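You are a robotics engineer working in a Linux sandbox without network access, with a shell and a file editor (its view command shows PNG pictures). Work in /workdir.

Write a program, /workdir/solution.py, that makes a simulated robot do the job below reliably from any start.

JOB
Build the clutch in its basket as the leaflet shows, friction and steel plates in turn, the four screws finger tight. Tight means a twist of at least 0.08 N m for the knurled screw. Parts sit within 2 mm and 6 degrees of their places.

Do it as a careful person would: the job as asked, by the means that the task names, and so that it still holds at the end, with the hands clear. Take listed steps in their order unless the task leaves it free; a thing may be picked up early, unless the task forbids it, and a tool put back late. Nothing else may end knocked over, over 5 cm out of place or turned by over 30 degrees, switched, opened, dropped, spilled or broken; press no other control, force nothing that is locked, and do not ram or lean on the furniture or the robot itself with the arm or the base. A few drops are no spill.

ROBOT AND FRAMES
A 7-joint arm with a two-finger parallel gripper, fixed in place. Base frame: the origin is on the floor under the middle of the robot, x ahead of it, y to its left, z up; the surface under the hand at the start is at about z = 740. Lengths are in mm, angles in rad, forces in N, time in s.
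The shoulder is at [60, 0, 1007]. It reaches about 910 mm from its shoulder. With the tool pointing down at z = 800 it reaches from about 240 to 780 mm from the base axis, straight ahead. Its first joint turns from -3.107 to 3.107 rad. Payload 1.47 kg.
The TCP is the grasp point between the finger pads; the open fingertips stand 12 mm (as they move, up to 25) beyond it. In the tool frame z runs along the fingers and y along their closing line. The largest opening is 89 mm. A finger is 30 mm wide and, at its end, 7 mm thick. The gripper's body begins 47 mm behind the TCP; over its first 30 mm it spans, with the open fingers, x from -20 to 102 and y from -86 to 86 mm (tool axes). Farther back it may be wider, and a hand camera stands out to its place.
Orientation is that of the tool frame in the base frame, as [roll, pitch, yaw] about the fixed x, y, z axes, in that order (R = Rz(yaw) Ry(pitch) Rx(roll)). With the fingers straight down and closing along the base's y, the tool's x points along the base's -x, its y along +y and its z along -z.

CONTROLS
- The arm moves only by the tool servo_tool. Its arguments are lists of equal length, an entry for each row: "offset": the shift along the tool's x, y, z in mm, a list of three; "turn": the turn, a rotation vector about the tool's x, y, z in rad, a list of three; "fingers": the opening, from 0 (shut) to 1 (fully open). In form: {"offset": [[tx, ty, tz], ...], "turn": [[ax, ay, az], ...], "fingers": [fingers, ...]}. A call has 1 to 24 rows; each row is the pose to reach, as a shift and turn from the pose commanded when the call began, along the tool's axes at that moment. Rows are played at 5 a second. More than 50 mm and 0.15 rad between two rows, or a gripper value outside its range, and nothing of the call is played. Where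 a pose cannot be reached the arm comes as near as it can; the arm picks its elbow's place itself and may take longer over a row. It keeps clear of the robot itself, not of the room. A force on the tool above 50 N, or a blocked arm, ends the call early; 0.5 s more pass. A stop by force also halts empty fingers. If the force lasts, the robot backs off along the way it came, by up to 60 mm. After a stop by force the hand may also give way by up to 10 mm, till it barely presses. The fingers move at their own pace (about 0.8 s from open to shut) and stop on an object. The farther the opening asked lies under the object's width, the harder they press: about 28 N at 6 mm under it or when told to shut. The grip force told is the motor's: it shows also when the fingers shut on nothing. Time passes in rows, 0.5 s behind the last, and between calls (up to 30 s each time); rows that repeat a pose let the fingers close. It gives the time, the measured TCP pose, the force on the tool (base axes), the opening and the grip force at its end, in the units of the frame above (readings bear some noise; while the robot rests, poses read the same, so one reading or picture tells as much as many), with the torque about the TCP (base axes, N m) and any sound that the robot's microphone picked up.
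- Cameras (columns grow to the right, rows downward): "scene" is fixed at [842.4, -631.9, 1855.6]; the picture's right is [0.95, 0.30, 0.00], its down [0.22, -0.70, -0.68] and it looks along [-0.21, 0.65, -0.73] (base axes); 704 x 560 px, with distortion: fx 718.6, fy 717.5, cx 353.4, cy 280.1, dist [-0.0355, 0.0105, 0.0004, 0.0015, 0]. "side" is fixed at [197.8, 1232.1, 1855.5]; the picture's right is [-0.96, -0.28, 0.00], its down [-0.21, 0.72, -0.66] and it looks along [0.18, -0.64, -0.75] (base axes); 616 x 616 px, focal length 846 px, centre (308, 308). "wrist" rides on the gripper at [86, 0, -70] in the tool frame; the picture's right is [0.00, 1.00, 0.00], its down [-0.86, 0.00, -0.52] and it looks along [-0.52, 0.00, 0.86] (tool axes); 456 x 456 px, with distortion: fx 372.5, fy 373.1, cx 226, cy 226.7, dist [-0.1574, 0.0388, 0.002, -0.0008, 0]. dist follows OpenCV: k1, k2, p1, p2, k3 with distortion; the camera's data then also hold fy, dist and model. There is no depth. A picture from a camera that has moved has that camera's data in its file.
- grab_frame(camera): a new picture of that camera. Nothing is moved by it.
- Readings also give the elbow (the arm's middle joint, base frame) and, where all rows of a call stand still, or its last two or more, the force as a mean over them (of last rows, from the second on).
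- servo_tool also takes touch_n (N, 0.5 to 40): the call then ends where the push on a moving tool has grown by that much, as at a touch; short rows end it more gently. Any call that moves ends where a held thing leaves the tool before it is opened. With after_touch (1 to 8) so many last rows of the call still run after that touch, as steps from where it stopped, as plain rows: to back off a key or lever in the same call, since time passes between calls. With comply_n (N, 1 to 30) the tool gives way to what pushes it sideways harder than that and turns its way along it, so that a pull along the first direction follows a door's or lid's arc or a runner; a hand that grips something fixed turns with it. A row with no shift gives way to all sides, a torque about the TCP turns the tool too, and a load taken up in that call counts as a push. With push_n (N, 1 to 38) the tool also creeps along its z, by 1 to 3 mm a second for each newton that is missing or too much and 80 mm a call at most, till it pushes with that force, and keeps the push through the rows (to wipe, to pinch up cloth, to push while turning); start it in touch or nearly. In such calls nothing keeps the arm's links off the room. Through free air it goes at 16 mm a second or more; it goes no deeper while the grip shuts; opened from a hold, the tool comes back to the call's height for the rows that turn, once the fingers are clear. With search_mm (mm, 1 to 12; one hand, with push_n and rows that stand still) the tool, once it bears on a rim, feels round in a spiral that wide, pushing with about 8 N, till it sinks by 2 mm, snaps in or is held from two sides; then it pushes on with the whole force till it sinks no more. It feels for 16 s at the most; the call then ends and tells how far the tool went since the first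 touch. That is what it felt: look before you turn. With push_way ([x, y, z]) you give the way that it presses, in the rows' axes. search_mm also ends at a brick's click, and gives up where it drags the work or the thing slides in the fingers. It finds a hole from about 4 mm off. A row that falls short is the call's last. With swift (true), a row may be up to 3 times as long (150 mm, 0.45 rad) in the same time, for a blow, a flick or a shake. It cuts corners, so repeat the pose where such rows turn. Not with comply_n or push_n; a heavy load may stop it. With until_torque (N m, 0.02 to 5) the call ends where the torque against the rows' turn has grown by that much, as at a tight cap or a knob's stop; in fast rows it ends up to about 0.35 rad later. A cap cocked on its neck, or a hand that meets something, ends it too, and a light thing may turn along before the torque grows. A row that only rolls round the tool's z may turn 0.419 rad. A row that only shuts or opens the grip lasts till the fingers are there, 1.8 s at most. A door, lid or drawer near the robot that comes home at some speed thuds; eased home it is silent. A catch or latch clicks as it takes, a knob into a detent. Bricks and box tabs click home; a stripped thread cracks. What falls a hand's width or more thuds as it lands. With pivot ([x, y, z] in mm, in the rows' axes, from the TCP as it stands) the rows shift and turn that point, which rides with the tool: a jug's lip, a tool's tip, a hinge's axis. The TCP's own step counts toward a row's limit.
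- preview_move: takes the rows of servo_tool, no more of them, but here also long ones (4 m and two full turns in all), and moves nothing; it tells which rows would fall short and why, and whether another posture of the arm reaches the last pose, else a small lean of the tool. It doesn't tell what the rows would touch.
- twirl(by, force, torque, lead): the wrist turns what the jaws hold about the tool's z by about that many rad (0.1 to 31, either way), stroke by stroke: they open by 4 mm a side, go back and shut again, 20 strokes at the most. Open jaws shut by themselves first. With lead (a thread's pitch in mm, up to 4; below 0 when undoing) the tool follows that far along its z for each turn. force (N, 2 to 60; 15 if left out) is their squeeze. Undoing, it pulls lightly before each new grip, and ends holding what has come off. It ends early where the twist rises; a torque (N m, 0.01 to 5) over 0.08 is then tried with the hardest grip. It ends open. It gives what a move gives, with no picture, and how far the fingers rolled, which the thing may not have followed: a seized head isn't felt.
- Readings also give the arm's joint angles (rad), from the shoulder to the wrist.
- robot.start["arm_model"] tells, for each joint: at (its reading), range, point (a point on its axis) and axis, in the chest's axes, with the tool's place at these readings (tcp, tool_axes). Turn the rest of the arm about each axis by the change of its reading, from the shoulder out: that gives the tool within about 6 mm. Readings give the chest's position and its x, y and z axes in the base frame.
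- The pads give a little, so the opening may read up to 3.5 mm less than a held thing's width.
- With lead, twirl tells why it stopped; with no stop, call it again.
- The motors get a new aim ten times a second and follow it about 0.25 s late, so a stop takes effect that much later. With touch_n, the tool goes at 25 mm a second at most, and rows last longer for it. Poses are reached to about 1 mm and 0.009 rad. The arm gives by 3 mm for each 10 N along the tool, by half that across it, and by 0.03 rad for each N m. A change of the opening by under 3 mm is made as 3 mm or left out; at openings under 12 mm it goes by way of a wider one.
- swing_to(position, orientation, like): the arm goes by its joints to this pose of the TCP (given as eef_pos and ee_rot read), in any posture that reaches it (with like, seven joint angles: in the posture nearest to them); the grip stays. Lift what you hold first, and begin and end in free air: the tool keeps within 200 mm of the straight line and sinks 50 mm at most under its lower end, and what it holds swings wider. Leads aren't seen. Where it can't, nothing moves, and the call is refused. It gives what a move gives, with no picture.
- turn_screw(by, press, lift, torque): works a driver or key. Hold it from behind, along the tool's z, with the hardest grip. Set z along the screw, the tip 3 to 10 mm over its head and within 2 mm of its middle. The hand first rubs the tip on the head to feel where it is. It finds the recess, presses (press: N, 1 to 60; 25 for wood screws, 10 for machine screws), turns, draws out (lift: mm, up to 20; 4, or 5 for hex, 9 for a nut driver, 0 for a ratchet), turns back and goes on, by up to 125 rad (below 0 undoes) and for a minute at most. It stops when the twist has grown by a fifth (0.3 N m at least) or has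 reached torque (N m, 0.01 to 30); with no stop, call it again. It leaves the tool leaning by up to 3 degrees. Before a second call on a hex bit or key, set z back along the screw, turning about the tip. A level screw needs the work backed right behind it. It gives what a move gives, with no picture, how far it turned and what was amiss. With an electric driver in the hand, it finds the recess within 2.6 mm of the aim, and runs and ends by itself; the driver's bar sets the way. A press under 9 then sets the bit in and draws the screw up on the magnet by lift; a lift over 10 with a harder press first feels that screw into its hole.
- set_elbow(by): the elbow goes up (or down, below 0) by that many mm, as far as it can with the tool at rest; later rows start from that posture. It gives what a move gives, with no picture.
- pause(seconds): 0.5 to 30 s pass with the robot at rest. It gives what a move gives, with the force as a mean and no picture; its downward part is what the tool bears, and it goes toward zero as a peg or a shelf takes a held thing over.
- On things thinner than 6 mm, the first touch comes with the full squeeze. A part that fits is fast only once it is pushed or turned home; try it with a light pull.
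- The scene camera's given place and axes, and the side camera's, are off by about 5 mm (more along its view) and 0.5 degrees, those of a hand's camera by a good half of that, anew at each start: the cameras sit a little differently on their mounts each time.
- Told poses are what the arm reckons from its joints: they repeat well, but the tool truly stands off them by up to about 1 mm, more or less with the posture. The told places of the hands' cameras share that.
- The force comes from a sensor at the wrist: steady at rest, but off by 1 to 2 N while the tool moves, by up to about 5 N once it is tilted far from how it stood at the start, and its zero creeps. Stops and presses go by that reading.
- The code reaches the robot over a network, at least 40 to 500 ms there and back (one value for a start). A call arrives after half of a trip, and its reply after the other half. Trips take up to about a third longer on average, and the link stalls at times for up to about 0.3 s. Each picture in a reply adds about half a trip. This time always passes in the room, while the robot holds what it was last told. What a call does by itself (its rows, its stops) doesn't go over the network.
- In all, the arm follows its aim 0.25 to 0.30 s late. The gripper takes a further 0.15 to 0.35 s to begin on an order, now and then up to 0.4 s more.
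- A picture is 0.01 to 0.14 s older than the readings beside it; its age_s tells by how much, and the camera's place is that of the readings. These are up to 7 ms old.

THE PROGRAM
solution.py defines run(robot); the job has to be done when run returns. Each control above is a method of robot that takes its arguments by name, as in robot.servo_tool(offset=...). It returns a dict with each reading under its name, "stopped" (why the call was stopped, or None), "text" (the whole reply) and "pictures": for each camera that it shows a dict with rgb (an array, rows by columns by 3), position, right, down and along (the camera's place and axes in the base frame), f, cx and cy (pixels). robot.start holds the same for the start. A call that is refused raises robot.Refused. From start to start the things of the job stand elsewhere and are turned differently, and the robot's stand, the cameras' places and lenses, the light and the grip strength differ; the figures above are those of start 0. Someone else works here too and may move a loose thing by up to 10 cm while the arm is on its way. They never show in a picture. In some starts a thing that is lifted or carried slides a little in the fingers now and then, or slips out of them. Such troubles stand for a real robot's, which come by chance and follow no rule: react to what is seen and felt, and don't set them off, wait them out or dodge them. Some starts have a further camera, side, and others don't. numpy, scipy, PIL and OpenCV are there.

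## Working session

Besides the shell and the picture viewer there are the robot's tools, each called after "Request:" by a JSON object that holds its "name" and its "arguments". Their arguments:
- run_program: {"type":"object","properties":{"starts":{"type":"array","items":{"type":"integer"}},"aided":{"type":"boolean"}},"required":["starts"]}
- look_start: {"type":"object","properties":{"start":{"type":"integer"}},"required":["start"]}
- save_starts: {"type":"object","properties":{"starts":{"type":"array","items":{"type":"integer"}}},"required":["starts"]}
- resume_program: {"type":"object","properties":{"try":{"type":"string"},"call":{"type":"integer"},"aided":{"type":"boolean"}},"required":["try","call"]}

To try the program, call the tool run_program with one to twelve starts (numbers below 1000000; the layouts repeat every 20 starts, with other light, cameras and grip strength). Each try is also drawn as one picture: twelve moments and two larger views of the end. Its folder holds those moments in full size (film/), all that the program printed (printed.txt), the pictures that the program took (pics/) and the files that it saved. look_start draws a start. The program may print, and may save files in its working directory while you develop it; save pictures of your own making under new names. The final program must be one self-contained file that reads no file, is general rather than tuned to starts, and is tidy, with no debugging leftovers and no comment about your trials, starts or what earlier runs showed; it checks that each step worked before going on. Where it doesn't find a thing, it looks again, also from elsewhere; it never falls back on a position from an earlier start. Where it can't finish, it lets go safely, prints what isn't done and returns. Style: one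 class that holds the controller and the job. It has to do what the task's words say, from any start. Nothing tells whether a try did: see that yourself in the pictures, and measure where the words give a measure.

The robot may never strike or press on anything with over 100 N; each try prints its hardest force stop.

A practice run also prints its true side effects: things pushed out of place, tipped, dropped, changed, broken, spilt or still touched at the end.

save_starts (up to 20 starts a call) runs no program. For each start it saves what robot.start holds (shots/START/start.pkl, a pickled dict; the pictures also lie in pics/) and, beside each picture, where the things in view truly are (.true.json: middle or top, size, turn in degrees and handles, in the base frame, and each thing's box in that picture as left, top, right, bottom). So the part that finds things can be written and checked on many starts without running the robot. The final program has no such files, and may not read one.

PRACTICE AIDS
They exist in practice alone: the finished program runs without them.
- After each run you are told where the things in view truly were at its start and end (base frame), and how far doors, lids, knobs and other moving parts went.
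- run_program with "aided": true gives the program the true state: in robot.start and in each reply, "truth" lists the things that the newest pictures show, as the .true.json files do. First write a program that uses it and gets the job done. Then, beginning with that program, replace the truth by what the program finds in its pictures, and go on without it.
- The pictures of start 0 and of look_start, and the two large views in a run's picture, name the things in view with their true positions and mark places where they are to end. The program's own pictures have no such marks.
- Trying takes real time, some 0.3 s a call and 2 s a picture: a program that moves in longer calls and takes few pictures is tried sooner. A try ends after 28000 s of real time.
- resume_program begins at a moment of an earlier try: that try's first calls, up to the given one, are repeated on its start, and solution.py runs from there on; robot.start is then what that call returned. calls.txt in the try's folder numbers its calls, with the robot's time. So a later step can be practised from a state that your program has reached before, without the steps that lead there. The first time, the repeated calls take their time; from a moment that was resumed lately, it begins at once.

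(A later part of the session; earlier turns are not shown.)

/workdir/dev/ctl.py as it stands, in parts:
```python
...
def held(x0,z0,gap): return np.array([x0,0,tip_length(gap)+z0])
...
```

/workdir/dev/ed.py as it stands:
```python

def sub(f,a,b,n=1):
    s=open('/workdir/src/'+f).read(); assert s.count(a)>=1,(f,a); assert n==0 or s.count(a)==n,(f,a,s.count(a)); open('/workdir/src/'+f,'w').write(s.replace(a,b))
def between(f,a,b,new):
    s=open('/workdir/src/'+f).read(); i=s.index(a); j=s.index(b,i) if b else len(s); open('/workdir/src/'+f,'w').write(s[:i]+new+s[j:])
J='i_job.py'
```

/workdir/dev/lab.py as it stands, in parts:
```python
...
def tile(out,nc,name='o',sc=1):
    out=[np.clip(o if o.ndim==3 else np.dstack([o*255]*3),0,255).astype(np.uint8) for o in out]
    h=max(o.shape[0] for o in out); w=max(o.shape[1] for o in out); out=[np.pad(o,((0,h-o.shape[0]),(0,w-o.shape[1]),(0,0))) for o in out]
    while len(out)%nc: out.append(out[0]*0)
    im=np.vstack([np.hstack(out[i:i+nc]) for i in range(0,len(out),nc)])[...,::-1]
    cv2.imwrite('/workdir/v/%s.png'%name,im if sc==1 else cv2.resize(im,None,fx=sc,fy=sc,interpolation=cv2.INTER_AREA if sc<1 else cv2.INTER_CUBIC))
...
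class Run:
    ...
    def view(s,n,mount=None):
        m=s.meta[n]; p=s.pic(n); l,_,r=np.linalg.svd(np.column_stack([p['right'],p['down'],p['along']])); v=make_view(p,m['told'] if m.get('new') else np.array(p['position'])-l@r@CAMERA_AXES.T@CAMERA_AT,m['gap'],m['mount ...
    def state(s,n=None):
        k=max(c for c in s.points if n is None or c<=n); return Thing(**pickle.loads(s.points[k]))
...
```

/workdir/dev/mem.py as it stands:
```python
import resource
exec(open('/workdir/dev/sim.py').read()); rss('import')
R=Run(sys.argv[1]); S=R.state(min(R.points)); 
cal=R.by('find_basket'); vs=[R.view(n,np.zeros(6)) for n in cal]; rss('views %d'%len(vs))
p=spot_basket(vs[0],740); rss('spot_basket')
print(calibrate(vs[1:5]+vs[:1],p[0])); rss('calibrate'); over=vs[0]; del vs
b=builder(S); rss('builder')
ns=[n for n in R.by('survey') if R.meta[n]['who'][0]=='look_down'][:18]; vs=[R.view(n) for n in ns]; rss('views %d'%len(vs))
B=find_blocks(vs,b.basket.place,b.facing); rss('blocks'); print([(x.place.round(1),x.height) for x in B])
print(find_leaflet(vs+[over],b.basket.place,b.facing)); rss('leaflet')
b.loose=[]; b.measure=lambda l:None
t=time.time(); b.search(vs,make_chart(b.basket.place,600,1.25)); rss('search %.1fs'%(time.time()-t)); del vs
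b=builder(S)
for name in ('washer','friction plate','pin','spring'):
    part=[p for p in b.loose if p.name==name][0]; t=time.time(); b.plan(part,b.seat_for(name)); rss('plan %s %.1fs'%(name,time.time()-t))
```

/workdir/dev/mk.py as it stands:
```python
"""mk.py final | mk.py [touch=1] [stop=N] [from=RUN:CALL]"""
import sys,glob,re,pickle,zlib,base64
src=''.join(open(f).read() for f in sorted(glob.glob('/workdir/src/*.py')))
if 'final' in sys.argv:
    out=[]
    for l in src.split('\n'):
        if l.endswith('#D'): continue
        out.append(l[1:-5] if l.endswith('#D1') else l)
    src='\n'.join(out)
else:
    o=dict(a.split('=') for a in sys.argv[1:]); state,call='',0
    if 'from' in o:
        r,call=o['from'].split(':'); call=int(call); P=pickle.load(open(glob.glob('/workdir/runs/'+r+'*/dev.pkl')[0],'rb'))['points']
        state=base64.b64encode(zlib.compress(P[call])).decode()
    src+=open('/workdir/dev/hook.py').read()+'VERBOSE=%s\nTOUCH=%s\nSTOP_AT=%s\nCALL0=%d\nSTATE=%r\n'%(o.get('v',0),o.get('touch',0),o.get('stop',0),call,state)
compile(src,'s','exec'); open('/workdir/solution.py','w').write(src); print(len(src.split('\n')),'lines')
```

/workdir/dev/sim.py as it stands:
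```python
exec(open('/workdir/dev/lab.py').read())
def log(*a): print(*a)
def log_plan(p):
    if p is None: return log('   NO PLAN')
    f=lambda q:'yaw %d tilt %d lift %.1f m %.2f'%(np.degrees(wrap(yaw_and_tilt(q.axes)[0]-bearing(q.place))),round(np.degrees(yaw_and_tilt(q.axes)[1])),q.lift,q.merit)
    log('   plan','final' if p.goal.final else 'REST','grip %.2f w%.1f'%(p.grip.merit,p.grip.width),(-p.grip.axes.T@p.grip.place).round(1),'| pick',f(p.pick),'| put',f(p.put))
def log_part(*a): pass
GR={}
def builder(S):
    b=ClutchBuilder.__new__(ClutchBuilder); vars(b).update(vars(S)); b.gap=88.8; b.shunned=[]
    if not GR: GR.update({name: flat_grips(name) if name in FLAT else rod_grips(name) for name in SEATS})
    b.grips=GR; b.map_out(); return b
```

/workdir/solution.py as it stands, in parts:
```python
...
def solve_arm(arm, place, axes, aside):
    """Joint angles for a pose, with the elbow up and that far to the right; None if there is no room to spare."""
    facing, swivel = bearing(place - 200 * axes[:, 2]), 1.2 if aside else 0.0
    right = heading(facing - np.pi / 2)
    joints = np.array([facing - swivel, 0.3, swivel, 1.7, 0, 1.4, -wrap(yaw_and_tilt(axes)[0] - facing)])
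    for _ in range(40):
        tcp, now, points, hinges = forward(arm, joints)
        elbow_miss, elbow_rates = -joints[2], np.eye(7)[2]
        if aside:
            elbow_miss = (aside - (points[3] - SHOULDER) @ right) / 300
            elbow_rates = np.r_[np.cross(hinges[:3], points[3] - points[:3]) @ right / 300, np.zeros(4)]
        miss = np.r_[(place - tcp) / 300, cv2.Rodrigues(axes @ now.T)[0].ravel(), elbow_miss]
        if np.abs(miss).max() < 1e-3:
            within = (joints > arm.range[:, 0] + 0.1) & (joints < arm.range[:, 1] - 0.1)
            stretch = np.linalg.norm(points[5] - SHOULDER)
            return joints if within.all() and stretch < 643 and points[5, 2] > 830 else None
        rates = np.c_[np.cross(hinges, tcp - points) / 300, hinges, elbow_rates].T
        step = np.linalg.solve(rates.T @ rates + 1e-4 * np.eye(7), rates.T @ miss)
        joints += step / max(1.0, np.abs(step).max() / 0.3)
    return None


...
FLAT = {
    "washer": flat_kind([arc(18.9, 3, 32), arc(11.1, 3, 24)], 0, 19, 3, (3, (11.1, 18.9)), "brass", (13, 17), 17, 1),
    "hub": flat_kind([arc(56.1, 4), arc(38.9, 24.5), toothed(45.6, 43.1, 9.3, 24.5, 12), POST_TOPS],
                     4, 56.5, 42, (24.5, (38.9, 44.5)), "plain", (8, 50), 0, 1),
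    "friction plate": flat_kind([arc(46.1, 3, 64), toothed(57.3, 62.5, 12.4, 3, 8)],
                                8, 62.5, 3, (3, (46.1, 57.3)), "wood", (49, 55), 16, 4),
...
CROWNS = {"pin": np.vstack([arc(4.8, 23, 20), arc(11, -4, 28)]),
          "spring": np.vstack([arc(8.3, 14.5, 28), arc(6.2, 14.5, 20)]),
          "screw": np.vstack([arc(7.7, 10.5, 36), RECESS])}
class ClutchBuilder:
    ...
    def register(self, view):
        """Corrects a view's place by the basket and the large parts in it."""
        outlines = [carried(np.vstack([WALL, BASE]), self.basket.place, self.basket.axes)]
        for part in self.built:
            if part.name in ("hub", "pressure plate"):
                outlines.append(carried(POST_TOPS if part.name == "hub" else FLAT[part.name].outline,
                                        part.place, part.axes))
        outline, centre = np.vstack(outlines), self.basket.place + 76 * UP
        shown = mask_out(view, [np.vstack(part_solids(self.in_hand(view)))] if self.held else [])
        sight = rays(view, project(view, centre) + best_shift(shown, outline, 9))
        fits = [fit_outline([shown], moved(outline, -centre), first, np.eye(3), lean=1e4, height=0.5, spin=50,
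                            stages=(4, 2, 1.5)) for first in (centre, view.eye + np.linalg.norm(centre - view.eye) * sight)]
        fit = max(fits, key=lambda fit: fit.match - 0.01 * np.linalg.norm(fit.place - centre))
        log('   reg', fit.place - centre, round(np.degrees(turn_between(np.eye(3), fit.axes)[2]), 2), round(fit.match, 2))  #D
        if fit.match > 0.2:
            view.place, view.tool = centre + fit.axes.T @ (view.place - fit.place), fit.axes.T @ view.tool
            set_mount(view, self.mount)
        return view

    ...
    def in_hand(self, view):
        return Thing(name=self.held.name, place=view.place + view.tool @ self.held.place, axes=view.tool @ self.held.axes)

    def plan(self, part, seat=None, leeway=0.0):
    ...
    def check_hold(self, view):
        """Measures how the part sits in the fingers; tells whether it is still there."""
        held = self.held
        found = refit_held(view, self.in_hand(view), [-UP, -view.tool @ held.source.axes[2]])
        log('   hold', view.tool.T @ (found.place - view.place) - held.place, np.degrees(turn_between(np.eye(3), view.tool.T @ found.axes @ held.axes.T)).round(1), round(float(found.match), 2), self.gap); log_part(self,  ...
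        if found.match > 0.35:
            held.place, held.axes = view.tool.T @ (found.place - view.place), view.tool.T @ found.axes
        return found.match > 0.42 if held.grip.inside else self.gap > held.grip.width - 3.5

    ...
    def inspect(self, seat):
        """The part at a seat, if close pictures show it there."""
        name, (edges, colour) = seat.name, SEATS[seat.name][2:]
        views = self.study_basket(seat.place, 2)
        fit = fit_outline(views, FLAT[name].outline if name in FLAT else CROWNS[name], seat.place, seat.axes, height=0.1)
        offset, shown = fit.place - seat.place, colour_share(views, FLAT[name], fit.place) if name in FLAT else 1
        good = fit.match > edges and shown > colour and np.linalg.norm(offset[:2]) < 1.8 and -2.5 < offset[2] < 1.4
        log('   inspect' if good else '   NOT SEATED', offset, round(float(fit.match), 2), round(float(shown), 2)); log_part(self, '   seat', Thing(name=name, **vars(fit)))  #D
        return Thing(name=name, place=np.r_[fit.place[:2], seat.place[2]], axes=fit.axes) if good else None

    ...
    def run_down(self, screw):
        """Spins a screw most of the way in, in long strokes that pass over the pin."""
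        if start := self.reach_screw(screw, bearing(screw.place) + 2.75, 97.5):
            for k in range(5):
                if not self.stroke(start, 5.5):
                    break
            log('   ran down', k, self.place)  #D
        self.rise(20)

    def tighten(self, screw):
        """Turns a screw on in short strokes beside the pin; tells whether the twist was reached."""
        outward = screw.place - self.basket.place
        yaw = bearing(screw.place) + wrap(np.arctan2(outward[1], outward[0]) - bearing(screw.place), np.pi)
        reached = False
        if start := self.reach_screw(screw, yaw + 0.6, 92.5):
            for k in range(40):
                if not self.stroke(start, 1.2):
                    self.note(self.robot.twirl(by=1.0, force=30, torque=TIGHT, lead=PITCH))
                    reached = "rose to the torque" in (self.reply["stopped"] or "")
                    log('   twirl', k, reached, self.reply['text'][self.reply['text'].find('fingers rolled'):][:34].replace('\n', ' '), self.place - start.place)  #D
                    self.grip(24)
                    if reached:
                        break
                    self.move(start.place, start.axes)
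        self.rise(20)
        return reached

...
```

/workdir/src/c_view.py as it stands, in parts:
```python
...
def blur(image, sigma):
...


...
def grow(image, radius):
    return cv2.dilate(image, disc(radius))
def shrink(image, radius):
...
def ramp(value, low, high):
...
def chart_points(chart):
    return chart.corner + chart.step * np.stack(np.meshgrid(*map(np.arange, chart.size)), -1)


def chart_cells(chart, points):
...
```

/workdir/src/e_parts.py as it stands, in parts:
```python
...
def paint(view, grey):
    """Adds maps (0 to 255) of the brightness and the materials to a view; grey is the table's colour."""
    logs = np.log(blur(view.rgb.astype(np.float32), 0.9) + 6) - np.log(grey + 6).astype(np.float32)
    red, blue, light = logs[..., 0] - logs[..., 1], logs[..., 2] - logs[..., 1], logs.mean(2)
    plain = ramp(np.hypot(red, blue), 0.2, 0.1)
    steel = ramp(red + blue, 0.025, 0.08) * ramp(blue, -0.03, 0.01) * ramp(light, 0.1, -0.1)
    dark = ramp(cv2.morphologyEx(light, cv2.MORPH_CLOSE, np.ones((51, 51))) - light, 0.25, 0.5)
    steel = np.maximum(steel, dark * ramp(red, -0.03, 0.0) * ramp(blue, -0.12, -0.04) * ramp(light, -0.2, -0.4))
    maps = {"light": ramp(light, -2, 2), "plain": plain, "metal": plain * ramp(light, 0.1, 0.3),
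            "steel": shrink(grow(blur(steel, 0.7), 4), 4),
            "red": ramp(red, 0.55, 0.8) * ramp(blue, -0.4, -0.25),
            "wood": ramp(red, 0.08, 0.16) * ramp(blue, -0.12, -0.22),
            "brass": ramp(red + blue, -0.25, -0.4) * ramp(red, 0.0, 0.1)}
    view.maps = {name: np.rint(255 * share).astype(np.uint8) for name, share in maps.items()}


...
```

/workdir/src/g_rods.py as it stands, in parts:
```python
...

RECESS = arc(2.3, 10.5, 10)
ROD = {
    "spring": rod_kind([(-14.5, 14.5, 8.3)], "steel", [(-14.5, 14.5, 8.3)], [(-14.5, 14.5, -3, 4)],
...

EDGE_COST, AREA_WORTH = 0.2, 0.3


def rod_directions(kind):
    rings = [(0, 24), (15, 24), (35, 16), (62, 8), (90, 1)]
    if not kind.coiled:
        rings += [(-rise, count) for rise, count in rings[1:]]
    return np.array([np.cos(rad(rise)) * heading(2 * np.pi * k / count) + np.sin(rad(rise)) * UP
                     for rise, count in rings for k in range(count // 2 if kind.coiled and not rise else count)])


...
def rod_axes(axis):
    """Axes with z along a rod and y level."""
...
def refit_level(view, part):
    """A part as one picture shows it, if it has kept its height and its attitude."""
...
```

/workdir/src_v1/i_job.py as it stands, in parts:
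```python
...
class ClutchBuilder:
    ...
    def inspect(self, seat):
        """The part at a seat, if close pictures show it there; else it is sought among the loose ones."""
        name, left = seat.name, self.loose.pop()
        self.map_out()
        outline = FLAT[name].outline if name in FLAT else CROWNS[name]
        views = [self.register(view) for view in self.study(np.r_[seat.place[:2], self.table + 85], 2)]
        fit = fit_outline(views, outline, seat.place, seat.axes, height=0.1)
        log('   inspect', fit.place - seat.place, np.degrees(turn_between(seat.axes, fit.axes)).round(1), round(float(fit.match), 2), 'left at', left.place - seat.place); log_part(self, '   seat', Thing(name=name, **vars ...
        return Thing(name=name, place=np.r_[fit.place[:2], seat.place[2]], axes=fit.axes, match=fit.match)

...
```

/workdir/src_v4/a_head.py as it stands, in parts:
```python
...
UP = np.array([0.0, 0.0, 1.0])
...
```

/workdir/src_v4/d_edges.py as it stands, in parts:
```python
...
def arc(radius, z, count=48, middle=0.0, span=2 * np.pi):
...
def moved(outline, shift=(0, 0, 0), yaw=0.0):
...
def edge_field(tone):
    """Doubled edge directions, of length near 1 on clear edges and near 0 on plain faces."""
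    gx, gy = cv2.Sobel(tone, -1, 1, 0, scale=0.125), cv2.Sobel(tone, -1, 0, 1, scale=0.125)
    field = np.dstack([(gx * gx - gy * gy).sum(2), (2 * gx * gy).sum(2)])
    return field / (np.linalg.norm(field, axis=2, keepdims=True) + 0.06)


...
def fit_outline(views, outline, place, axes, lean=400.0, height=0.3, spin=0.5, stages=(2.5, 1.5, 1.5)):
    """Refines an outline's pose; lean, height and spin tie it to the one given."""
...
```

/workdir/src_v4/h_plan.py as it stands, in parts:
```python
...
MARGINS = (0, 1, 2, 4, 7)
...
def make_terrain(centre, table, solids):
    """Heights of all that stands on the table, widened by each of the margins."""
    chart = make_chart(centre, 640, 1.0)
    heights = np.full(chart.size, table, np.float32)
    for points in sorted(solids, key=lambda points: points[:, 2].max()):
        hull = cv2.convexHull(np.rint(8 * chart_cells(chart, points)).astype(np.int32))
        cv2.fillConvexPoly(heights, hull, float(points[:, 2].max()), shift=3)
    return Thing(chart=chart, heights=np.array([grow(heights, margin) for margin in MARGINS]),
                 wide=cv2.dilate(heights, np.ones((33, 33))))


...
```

```bash
cd /workdir && W=220 python3 dev/att.py 035_ | cut -c1-230; cat > /tmp/g.py <<'EOF'
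exec(open('/workdir/dev/sim.py').read())
out=[]
for r,ns in (('035_start56',(1089,1102,1284,1297)),('035_start59',(1186,))):
    R=Run(r)
    for n in ns:
        n=max(k for k in R.meta if k<=n); v=R.view(n)
        out+= [v.rgb[150:400,125:375].astype(float), v.maps['brass'][150:400,125:375]/255.]
tile(out,4)
EOF
python3 /tmp/g.py
```

```text
## 035_start41
## 035_start42
173 washer (396 423 757 a1.0 m0.96) f g0.00 w37.8 81/0>6/0 put7.8 srch-1.3 OK0.75
254 fricti (181 383 756 a1.0 m0.85) f g0.00 w73.2 65/0>24/0 pk1.9/77.3 OK0.49
340 fricti (71 480 756 a1.0 m0.84) f g0.00 w73.2 54/0>-11/0 pk1.8/77.3 OK0.59
425 fricti (175 596 756 a1.0 m0.88) f g0.00 w73.2 53/0>15/0 pk1.9/77.3 hold[0, 0, -4] r0 m0.73 g77.3 OK0.58
505 fricti (284 499 756 a1.0 m0.83) f g0.00 w73.2 70/0>15/0 pk1.8/77.5 hold[0, -1, -4] r0 m0.73 g77.5 OK0.67
669 spring (332 278 748 a0.0 m0.84) f g-0.15 w16.6 -91/0>100/90 LL4.2/0.86
1201 screw (374 218 747 a-0.1 m0.44) f g-0.09 w16.2 151/-3>40/90 put5.4 srch-3.2 OK0.88
1398 fasten at-0.2 ran4 at0.6 tw3F tw7T OK0.94
## 035_start45
415 steel (885 -19 756 a1.0 m0.80) f g-1.20 w73.2 -29/36>20/36 NOTSEAT[-0.1, 0.4, 1.8]/0.27/1.0 OK0.48
564 bearin (741 193 769 a1.0 m0.97) f g-0.40 w23.8 -6/24>20/24 hold[2, 0, -2] r12 m0.69 g23.6 OK0.58
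695 spring (703 324 748 a0.0 m0.85) R g0.00 w16.6 20/10>-30/10 LL2.6/0.92
## 035_start52
148 washer (431 457 757 a1.0 m0.96) f g0.00 w37.8 86/0>6/0 hold[0, 0, 0] r7 m0.89 g38.1 OK0.76
269 steel (672 -53 756 a1.0 m0.88) f g0.00 w73.2 -35/0>6/0 NOTSEAT[0.2, 0.3, 0.1]/0.18/0.99 OK0.44
412 fricti (215 640 755 a1.0 m0.86) f g0.00 w73.2 57/0>24/0 pk1.8/78.0 hold[1, 0, -5] r0 m0.59 g78.0 OK0.59
## 035_start53
## 035_start54
412 fricti (293 320 756 a1.0 m0.86) f g0.00 w73.2 79/0>-6/0 hold[0, 0, -4] r0 m0.61 g78.0 OK0.59
798 spring (424 181 748 a0.0 m0.77) f g-0.15 w16.6 -67/-10>-73/80 hold[-3, 0, 1] r0 m0.73 g16.8 OK0.83
## 035_start55
145 washer (431 387 758 a1.0 m0.94) f g-0.20 w37.8 -81/12>-2/12 hold[0, 0, 1] r4 m0.83 g37.3 put3.1 srch-2.3 OK0.79
854 screw (409 187 748 a-0.1 m0.61) f g-0.09 w16.2 148/-3>75/90 !left LOST look_about (412 187 748 a-0.1 m0.57)
1255 screw (420 120 748 a-0.1 m0.56) f g-0.09 w16.2 154/-3>45/90 !left LOST look_about (303 149 751 a-1.0 m0.75)
## 035_start56
749 spring (576 224 757 a0.7 m0.72) f g-0.12 w16.6 111/47>98/0 put25.6 srch-0.4 OK0.68
1076 screw (316 167 750 a-1.0 m0.75) R g-0.26 w4.9 -81/70>-28/-10 LL0.5/0.21
1089 screw (316 167 750 a-1.0 m0.73) R g-0.26 w4.9 89/70>-28/-10 LL0.7/0.12
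1258 screw (316 167 751 a-1.0 m0.66) R g-0.26 w4.9 -81/70>-28/-10 LL0.4/0.26
1271 screw (316 167 750 a-1.0 m0.75) R g-0.26 w4.9 89/70>-28/-10 LL0.6/0.11
## 035_start57
507 pin (686 388 762 a1.0 m0.77) f g0.00 w9.6 117/-10>-18/-10 hold[1, 0, 5] r0 m0.66 g9.9 OK0.71
549 bearin (669 262 769 a1.0 m0.98) f g-0.40 w23.8 36/24>11/24 hold[-1, 0, 1] r10 m0.71 g23.7 OK0.58
632 spring (359 242 753 a1.0 m-0.05) look_about REF (398 201 754 a1.0 m0.81) (398 201 754 a1.0 m0.83) f g0.00 w16.6 0/0>-32/0 OK0.76
875 screw (444 221 747 a-0.1 m0.56) f g-0.09 w16.2 157/-3>59/90 put3.8 srch1.3 OK0.96
1040 screw (445 217 748 a-0.1 m0.54) f g-0.09 w16.2 149/-3>-36/90 hold[-3, 0, 0] r0 m0.66 g16.0 OK0.94
## 035_start58
174 washer (431 387 758 a1.0 m0.94) f g-0.20 w37.8 -85/12>-2/12 hold[0, 0, 0] r9 m0.87 g37.7 OK0.79
407 fricti (322 459 756 a1.0 m0.85) f g0.00 w73.2 78/0>21/0 NOTSEAT[0.2, -0.1, 0.1]/0.26/0.14 NOTSEAT[-0.1, -0.1, -1.1]/0.28/0.27
638 bearin (622 203 769 a1.0 m0.98) f g-0.40 w23.8 0/24>12/24 hold[1, 0, -1] r18 m0.87 g24.1 OK0.62
## 035_start59
205 washer (467 422 758 a1.0 m0.96) f g0.00 w37.8 86/0>-3/0 hold[0, 0, 0] r7 m0.89 g38.1 OK0.77
245 hub (421 222 761 a1.0 m0.75) f g0.00 w63.6 -34/0>-33/0 hold[0, 0, 4] r1 m0.66 g63.9 OK0.75
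523 fricti (262 616 757 a1.0 m0.87) f g0.00 w73.2 47/0>20/0 hold[0, 0, -4] r0 m0.78 g77.5 OK0.69
1173 screw (360 182 751 a-1.0 m0.64) R g-0.26 w4.9 76/70>-28/-10 LL0.9/0.16
1340 screw (360 182 751 a-1.0 m0.66) R g-0.26 w4.9 76/70>-28/-10 LL1.0/0.15
```

View /workdir/v/o.png

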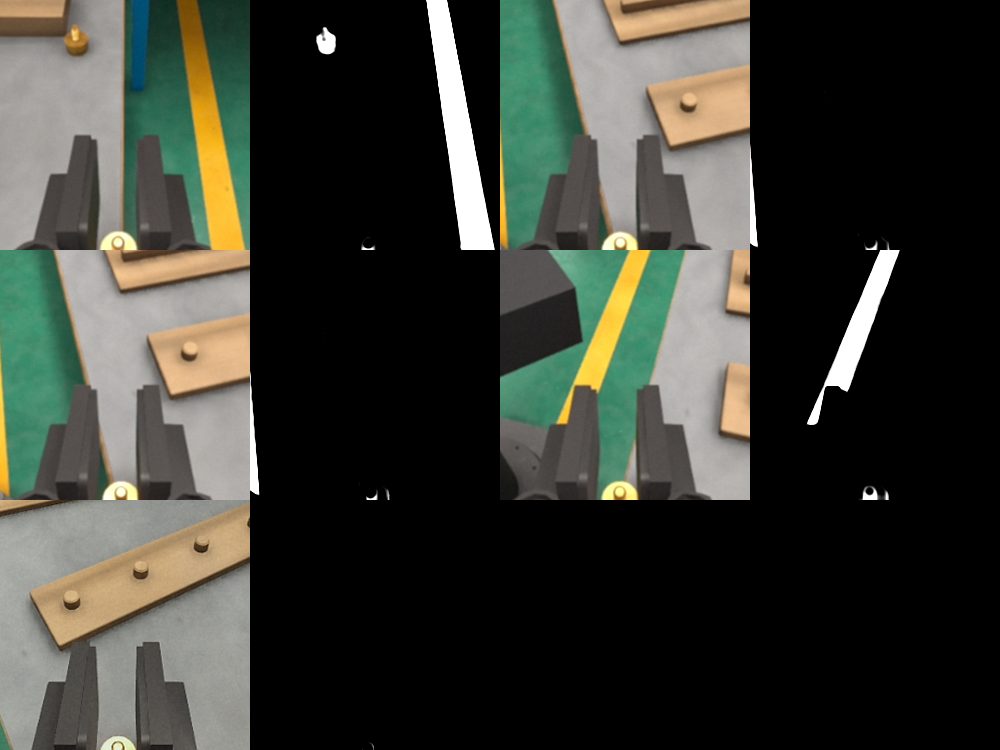

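```bash
cd /workdir && cat > /tmp/e.py <<'EOF'
exec(open('dev/ed.py').read())
sub('e_parts.py','''    maps = {"light"''','''    glare = ramp(view.rgb[..., 1].astype(np.float32), 195, 220) * ramp(blue, -0.08, -0.18) * ramp(red, 0.12, 0.06)
    maps = {"light"''')
sub('e_parts.py','''"brass": ramp(red + blue, -0.25, -0.4) * ramp(red, 0.0, 0.1)}''','''"brass": np.maximum(ramp(red + blue, -0.25, -0.4) * ramp(red, 0.0, 0.1), glare)}''')
EOF
python3 /tmp/e.py; cat > /tmp/g.py <<'EOF'
exec(open('/workdir/dev/sim.py').read())
out=[]
def glare(v,grey):
    logs = np.log(blur(v.rgb.astype(np.float32), 0.9) + 6) - np.log(grey + 6).astype(np.float32)
    red, blue = logs[..., 0] - logs[..., 1], logs[..., 2] - logs[..., 1]
    old=ramp(red + blue, -0.25, -0.4) * ramp(red, 0.0, 0.1)
    return v.maps['brass']/255-old
for r,ns in (('035_start56',(1089,1102,1284,1297)),('035_start59',(1186,))):
    R=Run(r)
    for n in ns:
        n=max(k for k in R.meta if k<=n); v=R.view(n); S=R.state(n-3)
        out+= [v.rgb[300:500,150:350].astype(float), v.maps['brass'][300:500,150:350]/255.]
worst=[]
for d in sorted(glob.glob('runs/03[25]_*')):
    try: R=Run(d[5:])
    except Exception as e: continue
    w=[]
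    for n in sorted(R.meta)[::6]:
        v=R.view(n); g=glare(v,R.meta[n]['grey'])*v.seen; w.append((g.sum(),n))
    a,n=max(w); v=R.view(n); print(d,int(a),n,R.meta[n]['grey'])
    out+=[cv2.resize(v.rgb,(200,200)).astype(float),cv2.resize(glare(v,R.meta[n]['grey']),(200,200))]
tile(out,8)
EOF
timeout 500 python3 /tmp/g.py
```

```text
runs/032_start29 1291 89 [126.76 122.28 123.54]
runs/032_start30 1175 1385 [108.81  96.16  88.87]
runs/032_start31 373 1439 [119.69 114.82 113.  ]
runs/032_start32 424 1507 [108.43 107.25 106.12]
runs/032_start33 273 52 [120.12 115.06 112.16]
runs/032_start34 1982 94 [115.63 111.21 114.27]
runs/035_start42 399 1180 [116.91 115.53 113.01]
runs/035_start45 2595 1418 [102.06  94.4   93.85]
runs/035_start52 64 3 [99.89 93.18 94.56]
runs/035_start53 2697 185 [123.19 114.57 111.7 ]
runs/035_start54 1173 91 [116.18 113.92 113.74]
runs/035_start55 1251 665 [103.08 101.43 100.14]
runs/035_start56 2382 858 [138.98 134.66 129.73]
runs/035_start57 760 147 [105.33 103.22 109.52]
runs/035_start58 208 816 [108.13 105.13 102.91]
runs/035_start59 1332 187 [126.52 126.19 121.  ]
```

View /workdir/v/o.png

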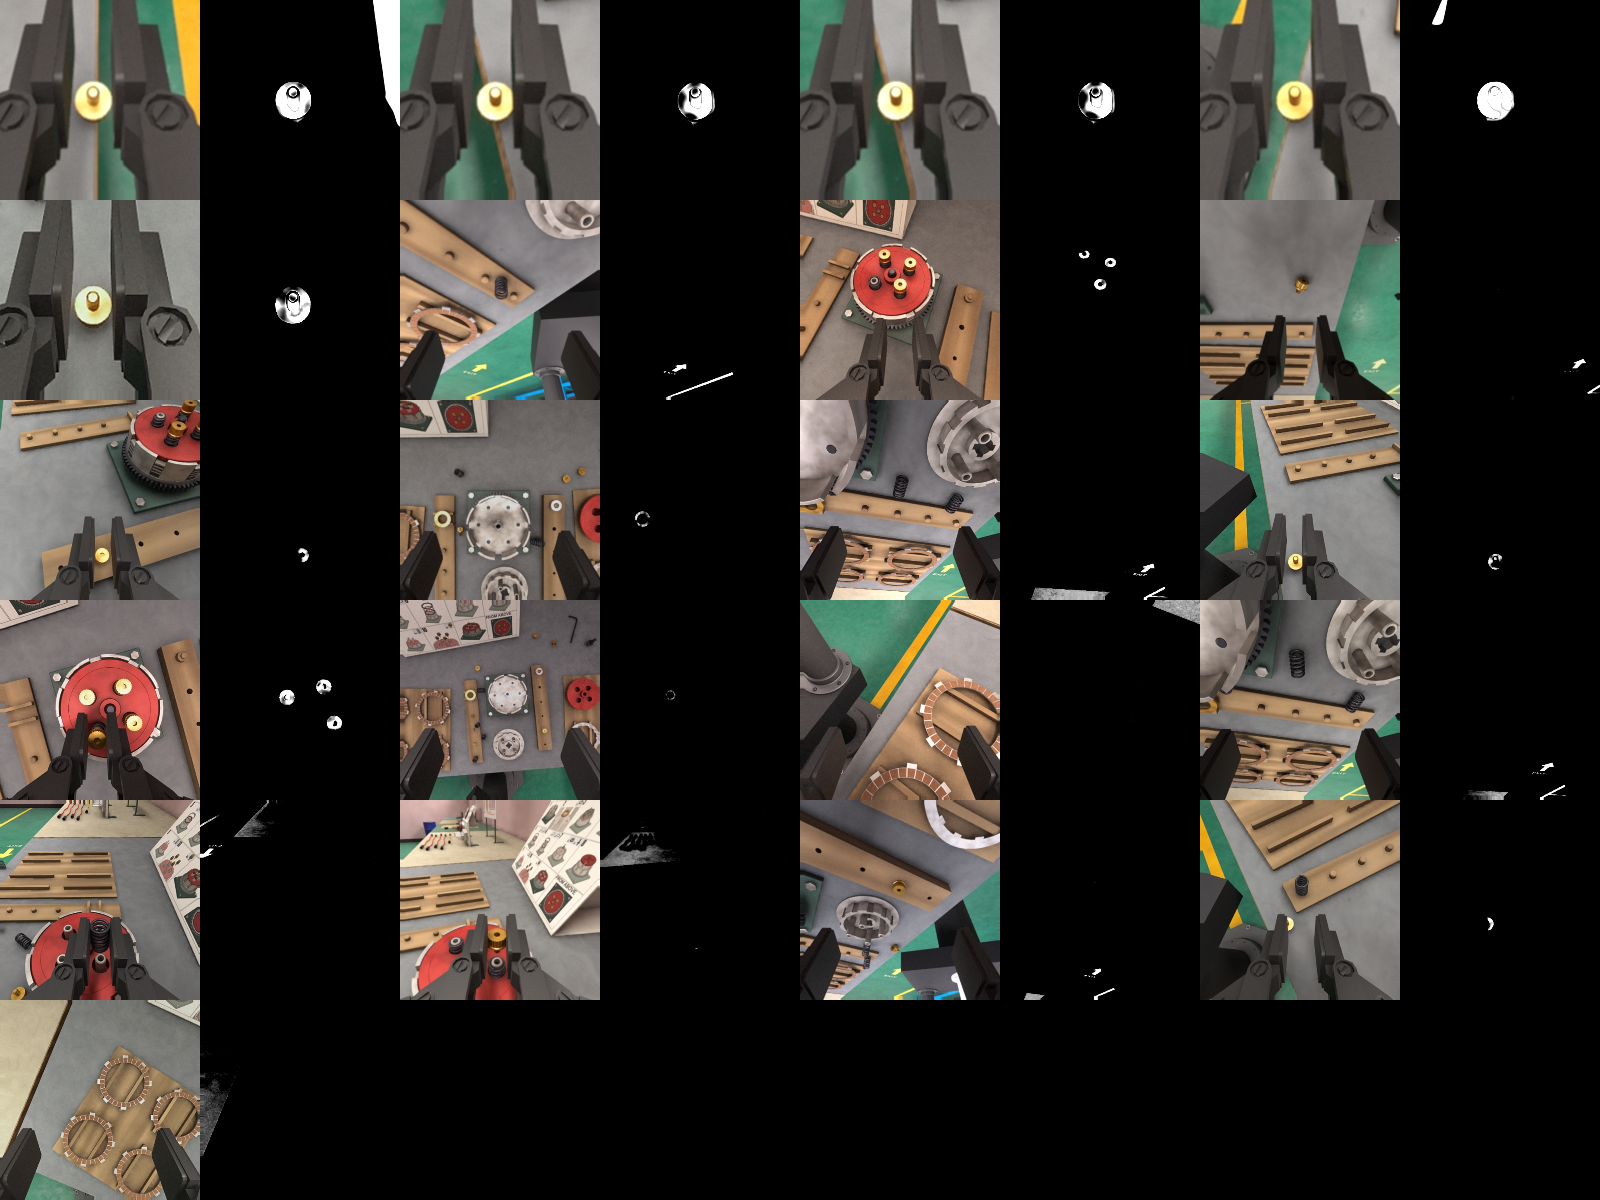

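```bash
cd /workdir && cat > /tmp/g.py <<'EOF'
exec(open('/workdir/dev/sim.py').read())
for r,ns,p in (('035_start56',(1089,1102,1284,1297),(316,167,750.3)),('035_start59',(1186,),(360,182,750.7))):
    R=Run(r)
    for n in ns:
        n=max(k for k in R.meta if k<=n); v=R.view(n)
        s=refit_level(v,Thing(name='screw',place=np.array(p,float),axes=rod_axes(-UP))); print(r,n,s.place,round(s.match,2),end=' | ')
        v.maps['brass']=shrink(grow(v.maps['brass'],2),2)
        s=refit_level(v,Thing(name='screw',place=np.array(p,float),axes=rod_axes(-UP))); print(s.place,round(s.match,2))
EOF
timeout 500 python3 /tmp/g.py
```

```text
035_start56 1089 [316.16 167.69 750.3 ] 0.77 | [316.39 167.88 750.3 ] 0.82
035_start56 1102 [315.81 167.18 750.3 ] 0.66 | [315.74 167.13 750.3 ] 0.71
035_start56 1284 [315.82 167.08 750.3 ] 0.58 | [315.74 167.01 750.3 ] 0.64
035_start56 1297 [315.89 167.08 750.3 ] 0.88 | [315.93 167.06 750.3 ] 0.9
035_start59 1186 [359.24 182.09 750.7 ] 0.61 | [359.25 182.09 750.7 ] 0.68
```

```bash
cd /workdir && cat > /tmp/e.py <<'EOF'
exec(open('dev/ed.py').read())
sub('d_edges.py','''    field = np.dstack([(gx * gx - gy * gy).sum(2), (2 * gx * gy).sum(2)])
''','''    xx, yy, xy = (np.einsum("ijk,ijk->ij", a, b) for a, b in ((gx, gx), (gy, gy), (gx, gy)))
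    field = np.dstack([xx - yy, 2 * xy])
''')
sub('c_view.py','''    return chart.corner + chart.step * np.stack(np.meshgrid(*map(np.arange, chart.size)), -1)
''','''    span = chart.step * np.arange(chart.size[0], dtype=np.float32)
    return np.stack(np.meshgrid(*(span + np.float32(first) for first in chart.corner)), -1)
''')
sub('h_plan.py','''    heights = np.full(chart.size, table, np.float32)
    for points in sorted(solids, key=lambda points: points[:, 2].max()):
        hull = cv2.convexHull(np.rint(8 * chart_cells(chart, points)).astype(np.int32))
        cv2.fillConvexPoly(heights, hull, float(points[:, 2].max()), shift=3)
    return Thing(chart=chart, heights=np.array([grow(heights, margin) for margin in MARGINS]),
                 wide=cv2.dilate(heights, np.ones((33, 33))))
''','''    heights = np.full((len(MARGINS), *chart.size), table, np.float32)
    for points in sorted(solids, key=lambda points: points[:, 2].max()):
        hull = cv2.convexHull(np.rint(8 * chart_cells(chart, points)).astype(np.int32))
        cv2.fillConvexPoly(heights[0], hull, float(points[:, 2].max()), shift=3)
    for layer, margin in zip(heights, MARGINS):
        layer[:] = grow(heights[0], margin)
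    return Thing(chart=chart, heights=heights, wide=cv2.dilate(heights[0], np.ones((33, 33))))
''')
sub('g_rods.py','''EDGE_COST, AREA_WORTH = 0.2, 0.3


def rod_directions''','''def rod_directions''')
sub('g_rods.py','''RECESS = arc(2.3, 10.5, 10)
''','''EDGE_COST, AREA_WORTH = 0.2, 0.3
RECESS = arc(2.3, 10.5, 10)
''')
sub(J,'''        fits = [fit_outline([shown], moved(outline, -centre), first, np.eye(3), lean=1e4, height=0.5, spin=50,
                            stages=(4, 2, 1.5)) for first in (centre, view.eye + np.linalg.norm(centre - view.eye) * sight)]
''','''        fits = [fit_outline([shown], moved(outline, -centre), first, np.eye(3), lean=1e4, height=0.5, spin=50,
                            stages=(4, 2, 1.5))
                for first in (centre, view.eye + np.linalg.norm(centre - view.eye) * sight)]
''')
sub(J,'''        return Thing(name=self.held.name, place=view.place + view.tool @ self.held.place, axes=view.tool @ self.held.axes)
''','''        held = self.held
        return Thing(name=held.name, place=view.place + view.tool @ held.place, axes=view.tool @ held.axes)
''')
sub(J,'''        fit = fit_outline(views, FLAT[name].outline if name in FLAT else CROWNS[name], seat.place, seat.axes, height=0.1)
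''','''        outline = FLAT[name].outline if name in FLAT else CROWNS[name]
        fit = fit_outline(views, outline, seat.place, seat.axes, height=0.1)
''')
sub(J,'for k in range(5):','for _ in range(5):'); sub(J,"log('   ran down', k,","log('   ran down', _,")
sub(J,'for k in range(40):','for _ in range(40):'); sub(J,"log('   twirl', k,","log('   twirl', _,")
EOF
python3 /tmp/e.py && python3 dev/mk.py final && awk 'length>120{print FILENAME": "FNR": "length}' solution.py; python3 -m pyflakes solution.py 2>&1 | head; timeout 300 python3 dev/mem.py 035_start56 | grep now; grep -h -B0 "LOST" runs/*/log.txt | wc -l; for f in $(grep -l "leaves\|left the\|LOST" runs/*/log.txt); do awk -v f=$f '/==/{p=$3" "$4} /LOST/{print f, p, $1}' $f; done
```

```text
1874 lines
python3.13: No module named pyflakes
import                 now  102 peak  102 MB
views 5                now  162 peak  164 MB
spot_basket            now  166 peak  178 MB
calibrate              now  164 peak  194 MB
builder                now  166 peak  194 MB
views 10               now  261 peak  261 MB
blocks                 now  268 peak  268 MB
leaflet                now  268 peak  268 MB
search 15.2s           now  275 peak  342 MB
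plan washer 0.1s       now  245 peak  342 MB
plan friction plate 0.1s now  167 peak  342 MB
plan pin 0.4s          now  199 peak  342 MB
plan spring 0.1s       now  199 peak  342 MB
15
runs/026_start20/log.txt steel plate 543
runs/028_start27/log.txt screw 17 1243
runs/028_start28/log.txt screw 17 1254
runs/028_start43/log.txt screw 17 996
runs/028_start44/log.txt screw 16 946
runs/028_start44/log.txt screw 19 1563
runs/035_start55/log.txt screw 16 883
runs/035_start55/log.txt screw 18 1281
```

```bash
cd /workdir && python3 dev/mk.py && grep -n -B12 -A3 "LOST" runs/035_start55/log.txt | cut -c1-220 | head -50
```

```text
1965 lines
198- 832    plan REST grip -0.26 w4.9 [-16.7   0.   23.3] | pick yaw -43 tilt 70 lift 0.0 m 0.88 | put yaw -28 tilt -10 lift 0.0 m 0.95
199- 836    last look [0.19 0.07 0.  ] 0.86
200- 841    picked -0.3 4.9 4.9 [-2.3, -0.8, -4.9] 26.2 
201- 847    hold [-0.27  0.31 -0.29] [0. 0. 0.] 0.41 4.9
202- 851    put 0.9 [0.51 0.41 0.91] [-1.0, 0.5, 3.3] 
203- 854 == screw 16 clock 1519 real 1730
204- 863 fit screw [409.  187.2 748.2] [-1.    0.03 -0.05] 0.61 
205- 863    plan final grip -0.09 w16.2 [-14.5   0.   22. ] | pick yaw 148 tilt -3 lift 0.0 m 0.89 | put yaw 75 tilt 90 lift 0.0 m 0.80
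206- 867    last look [ 0.36 -0.29  0.  ] 0.69
207- 876    picked 0.2 15.9 16.2 [0.0, 0.1, -0.5] 20.7 
208- 877 ! servo_tool stopped in row 4: the held thing left the tool; the commanded pose is now the measured one
209- 883    hold [-0.02  0.11 -0.03] [ 0.  0. -0.] -0.37 8.1
210: 883    LOST at [409.   187.37 756.68]
211- 884 look about [409.   187.37 756.68]
212- 898   flat [] 
213-  lumps [('s', 203, 191, 781, 0.59), ('s', 564, 332, 747, 0.39), ('s', 259, 145, 747, 0.38), ('s', 579, 300, 747, 0.37), ('s', 335, 95, 781, 0.35), ('s', 185, 209, 747, 0.34), ('s', 470, 242, 781, 0.33), ('s', 342, 6
--
275-1230    plan REST grip -0.25 w4.9 [-16.3   0.   24.1] | pick yaw 23 tilt 60 lift 0.0 m 0.92 | put yaw -22 tilt -9 lift 0.0 m 0.96
276-1234    last look [-0.17  0.46 -0.  ] 0.85
277-1241    picked -0.9 4.9 4.9 [-0.6, -0.1, -2.5] 25.6 
278-1247    hold [-0.15  0.16 -0.16] [ 0. -0.  0.] 0.53 4.9
279-1252    put 1.2 [ 0.73 -0.14  1.21] [-0.6, 1.0, 3.1] 
280-1255 == screw 18 clock 2369 real 2934
281-1264 fit screw [420.6 120.4 748.4] [-0.99  0.11 -0.05] 0.56 
282-1264    plan final grip -0.09 w16.2 [-14.5   0.   20.5] | pick yaw 154 tilt -3 lift 0.0 m 0.88 | put yaw 45 tilt 90 lift 0.0 m 0.82
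283-1268    last look [ 0.42 -0.13  0.  ] 0.74
284-1275    picked 0.1 16.5 16.2 [-0.1, 0.6, 0.0] 20.8 
285-1279 ! swing_to the held thing left the tool; the commanded pose is now the measured one
286-1281    hold [0.46 0.09 0.52] [-0.  0. -0.] -0.34 8.1
287:1281    LOST at [420.15 119.39 822.96]
288-1282 look about [420.15 119.39 822.96]
289-1294   flat [] 
290-  lumps [('s', 196, 202, 755, 0.76), ('s', 214, 186, 781, 0.54), ('s', 468, 247, 781, 0.52), ('s', 513, 226, 781, 0.41), ('s', 548, 233, 771, 0.4), ('s', 486, 232, 781, 0.39), ('s', 305, 101, 747, 0.35), ('s', 286, 1
```

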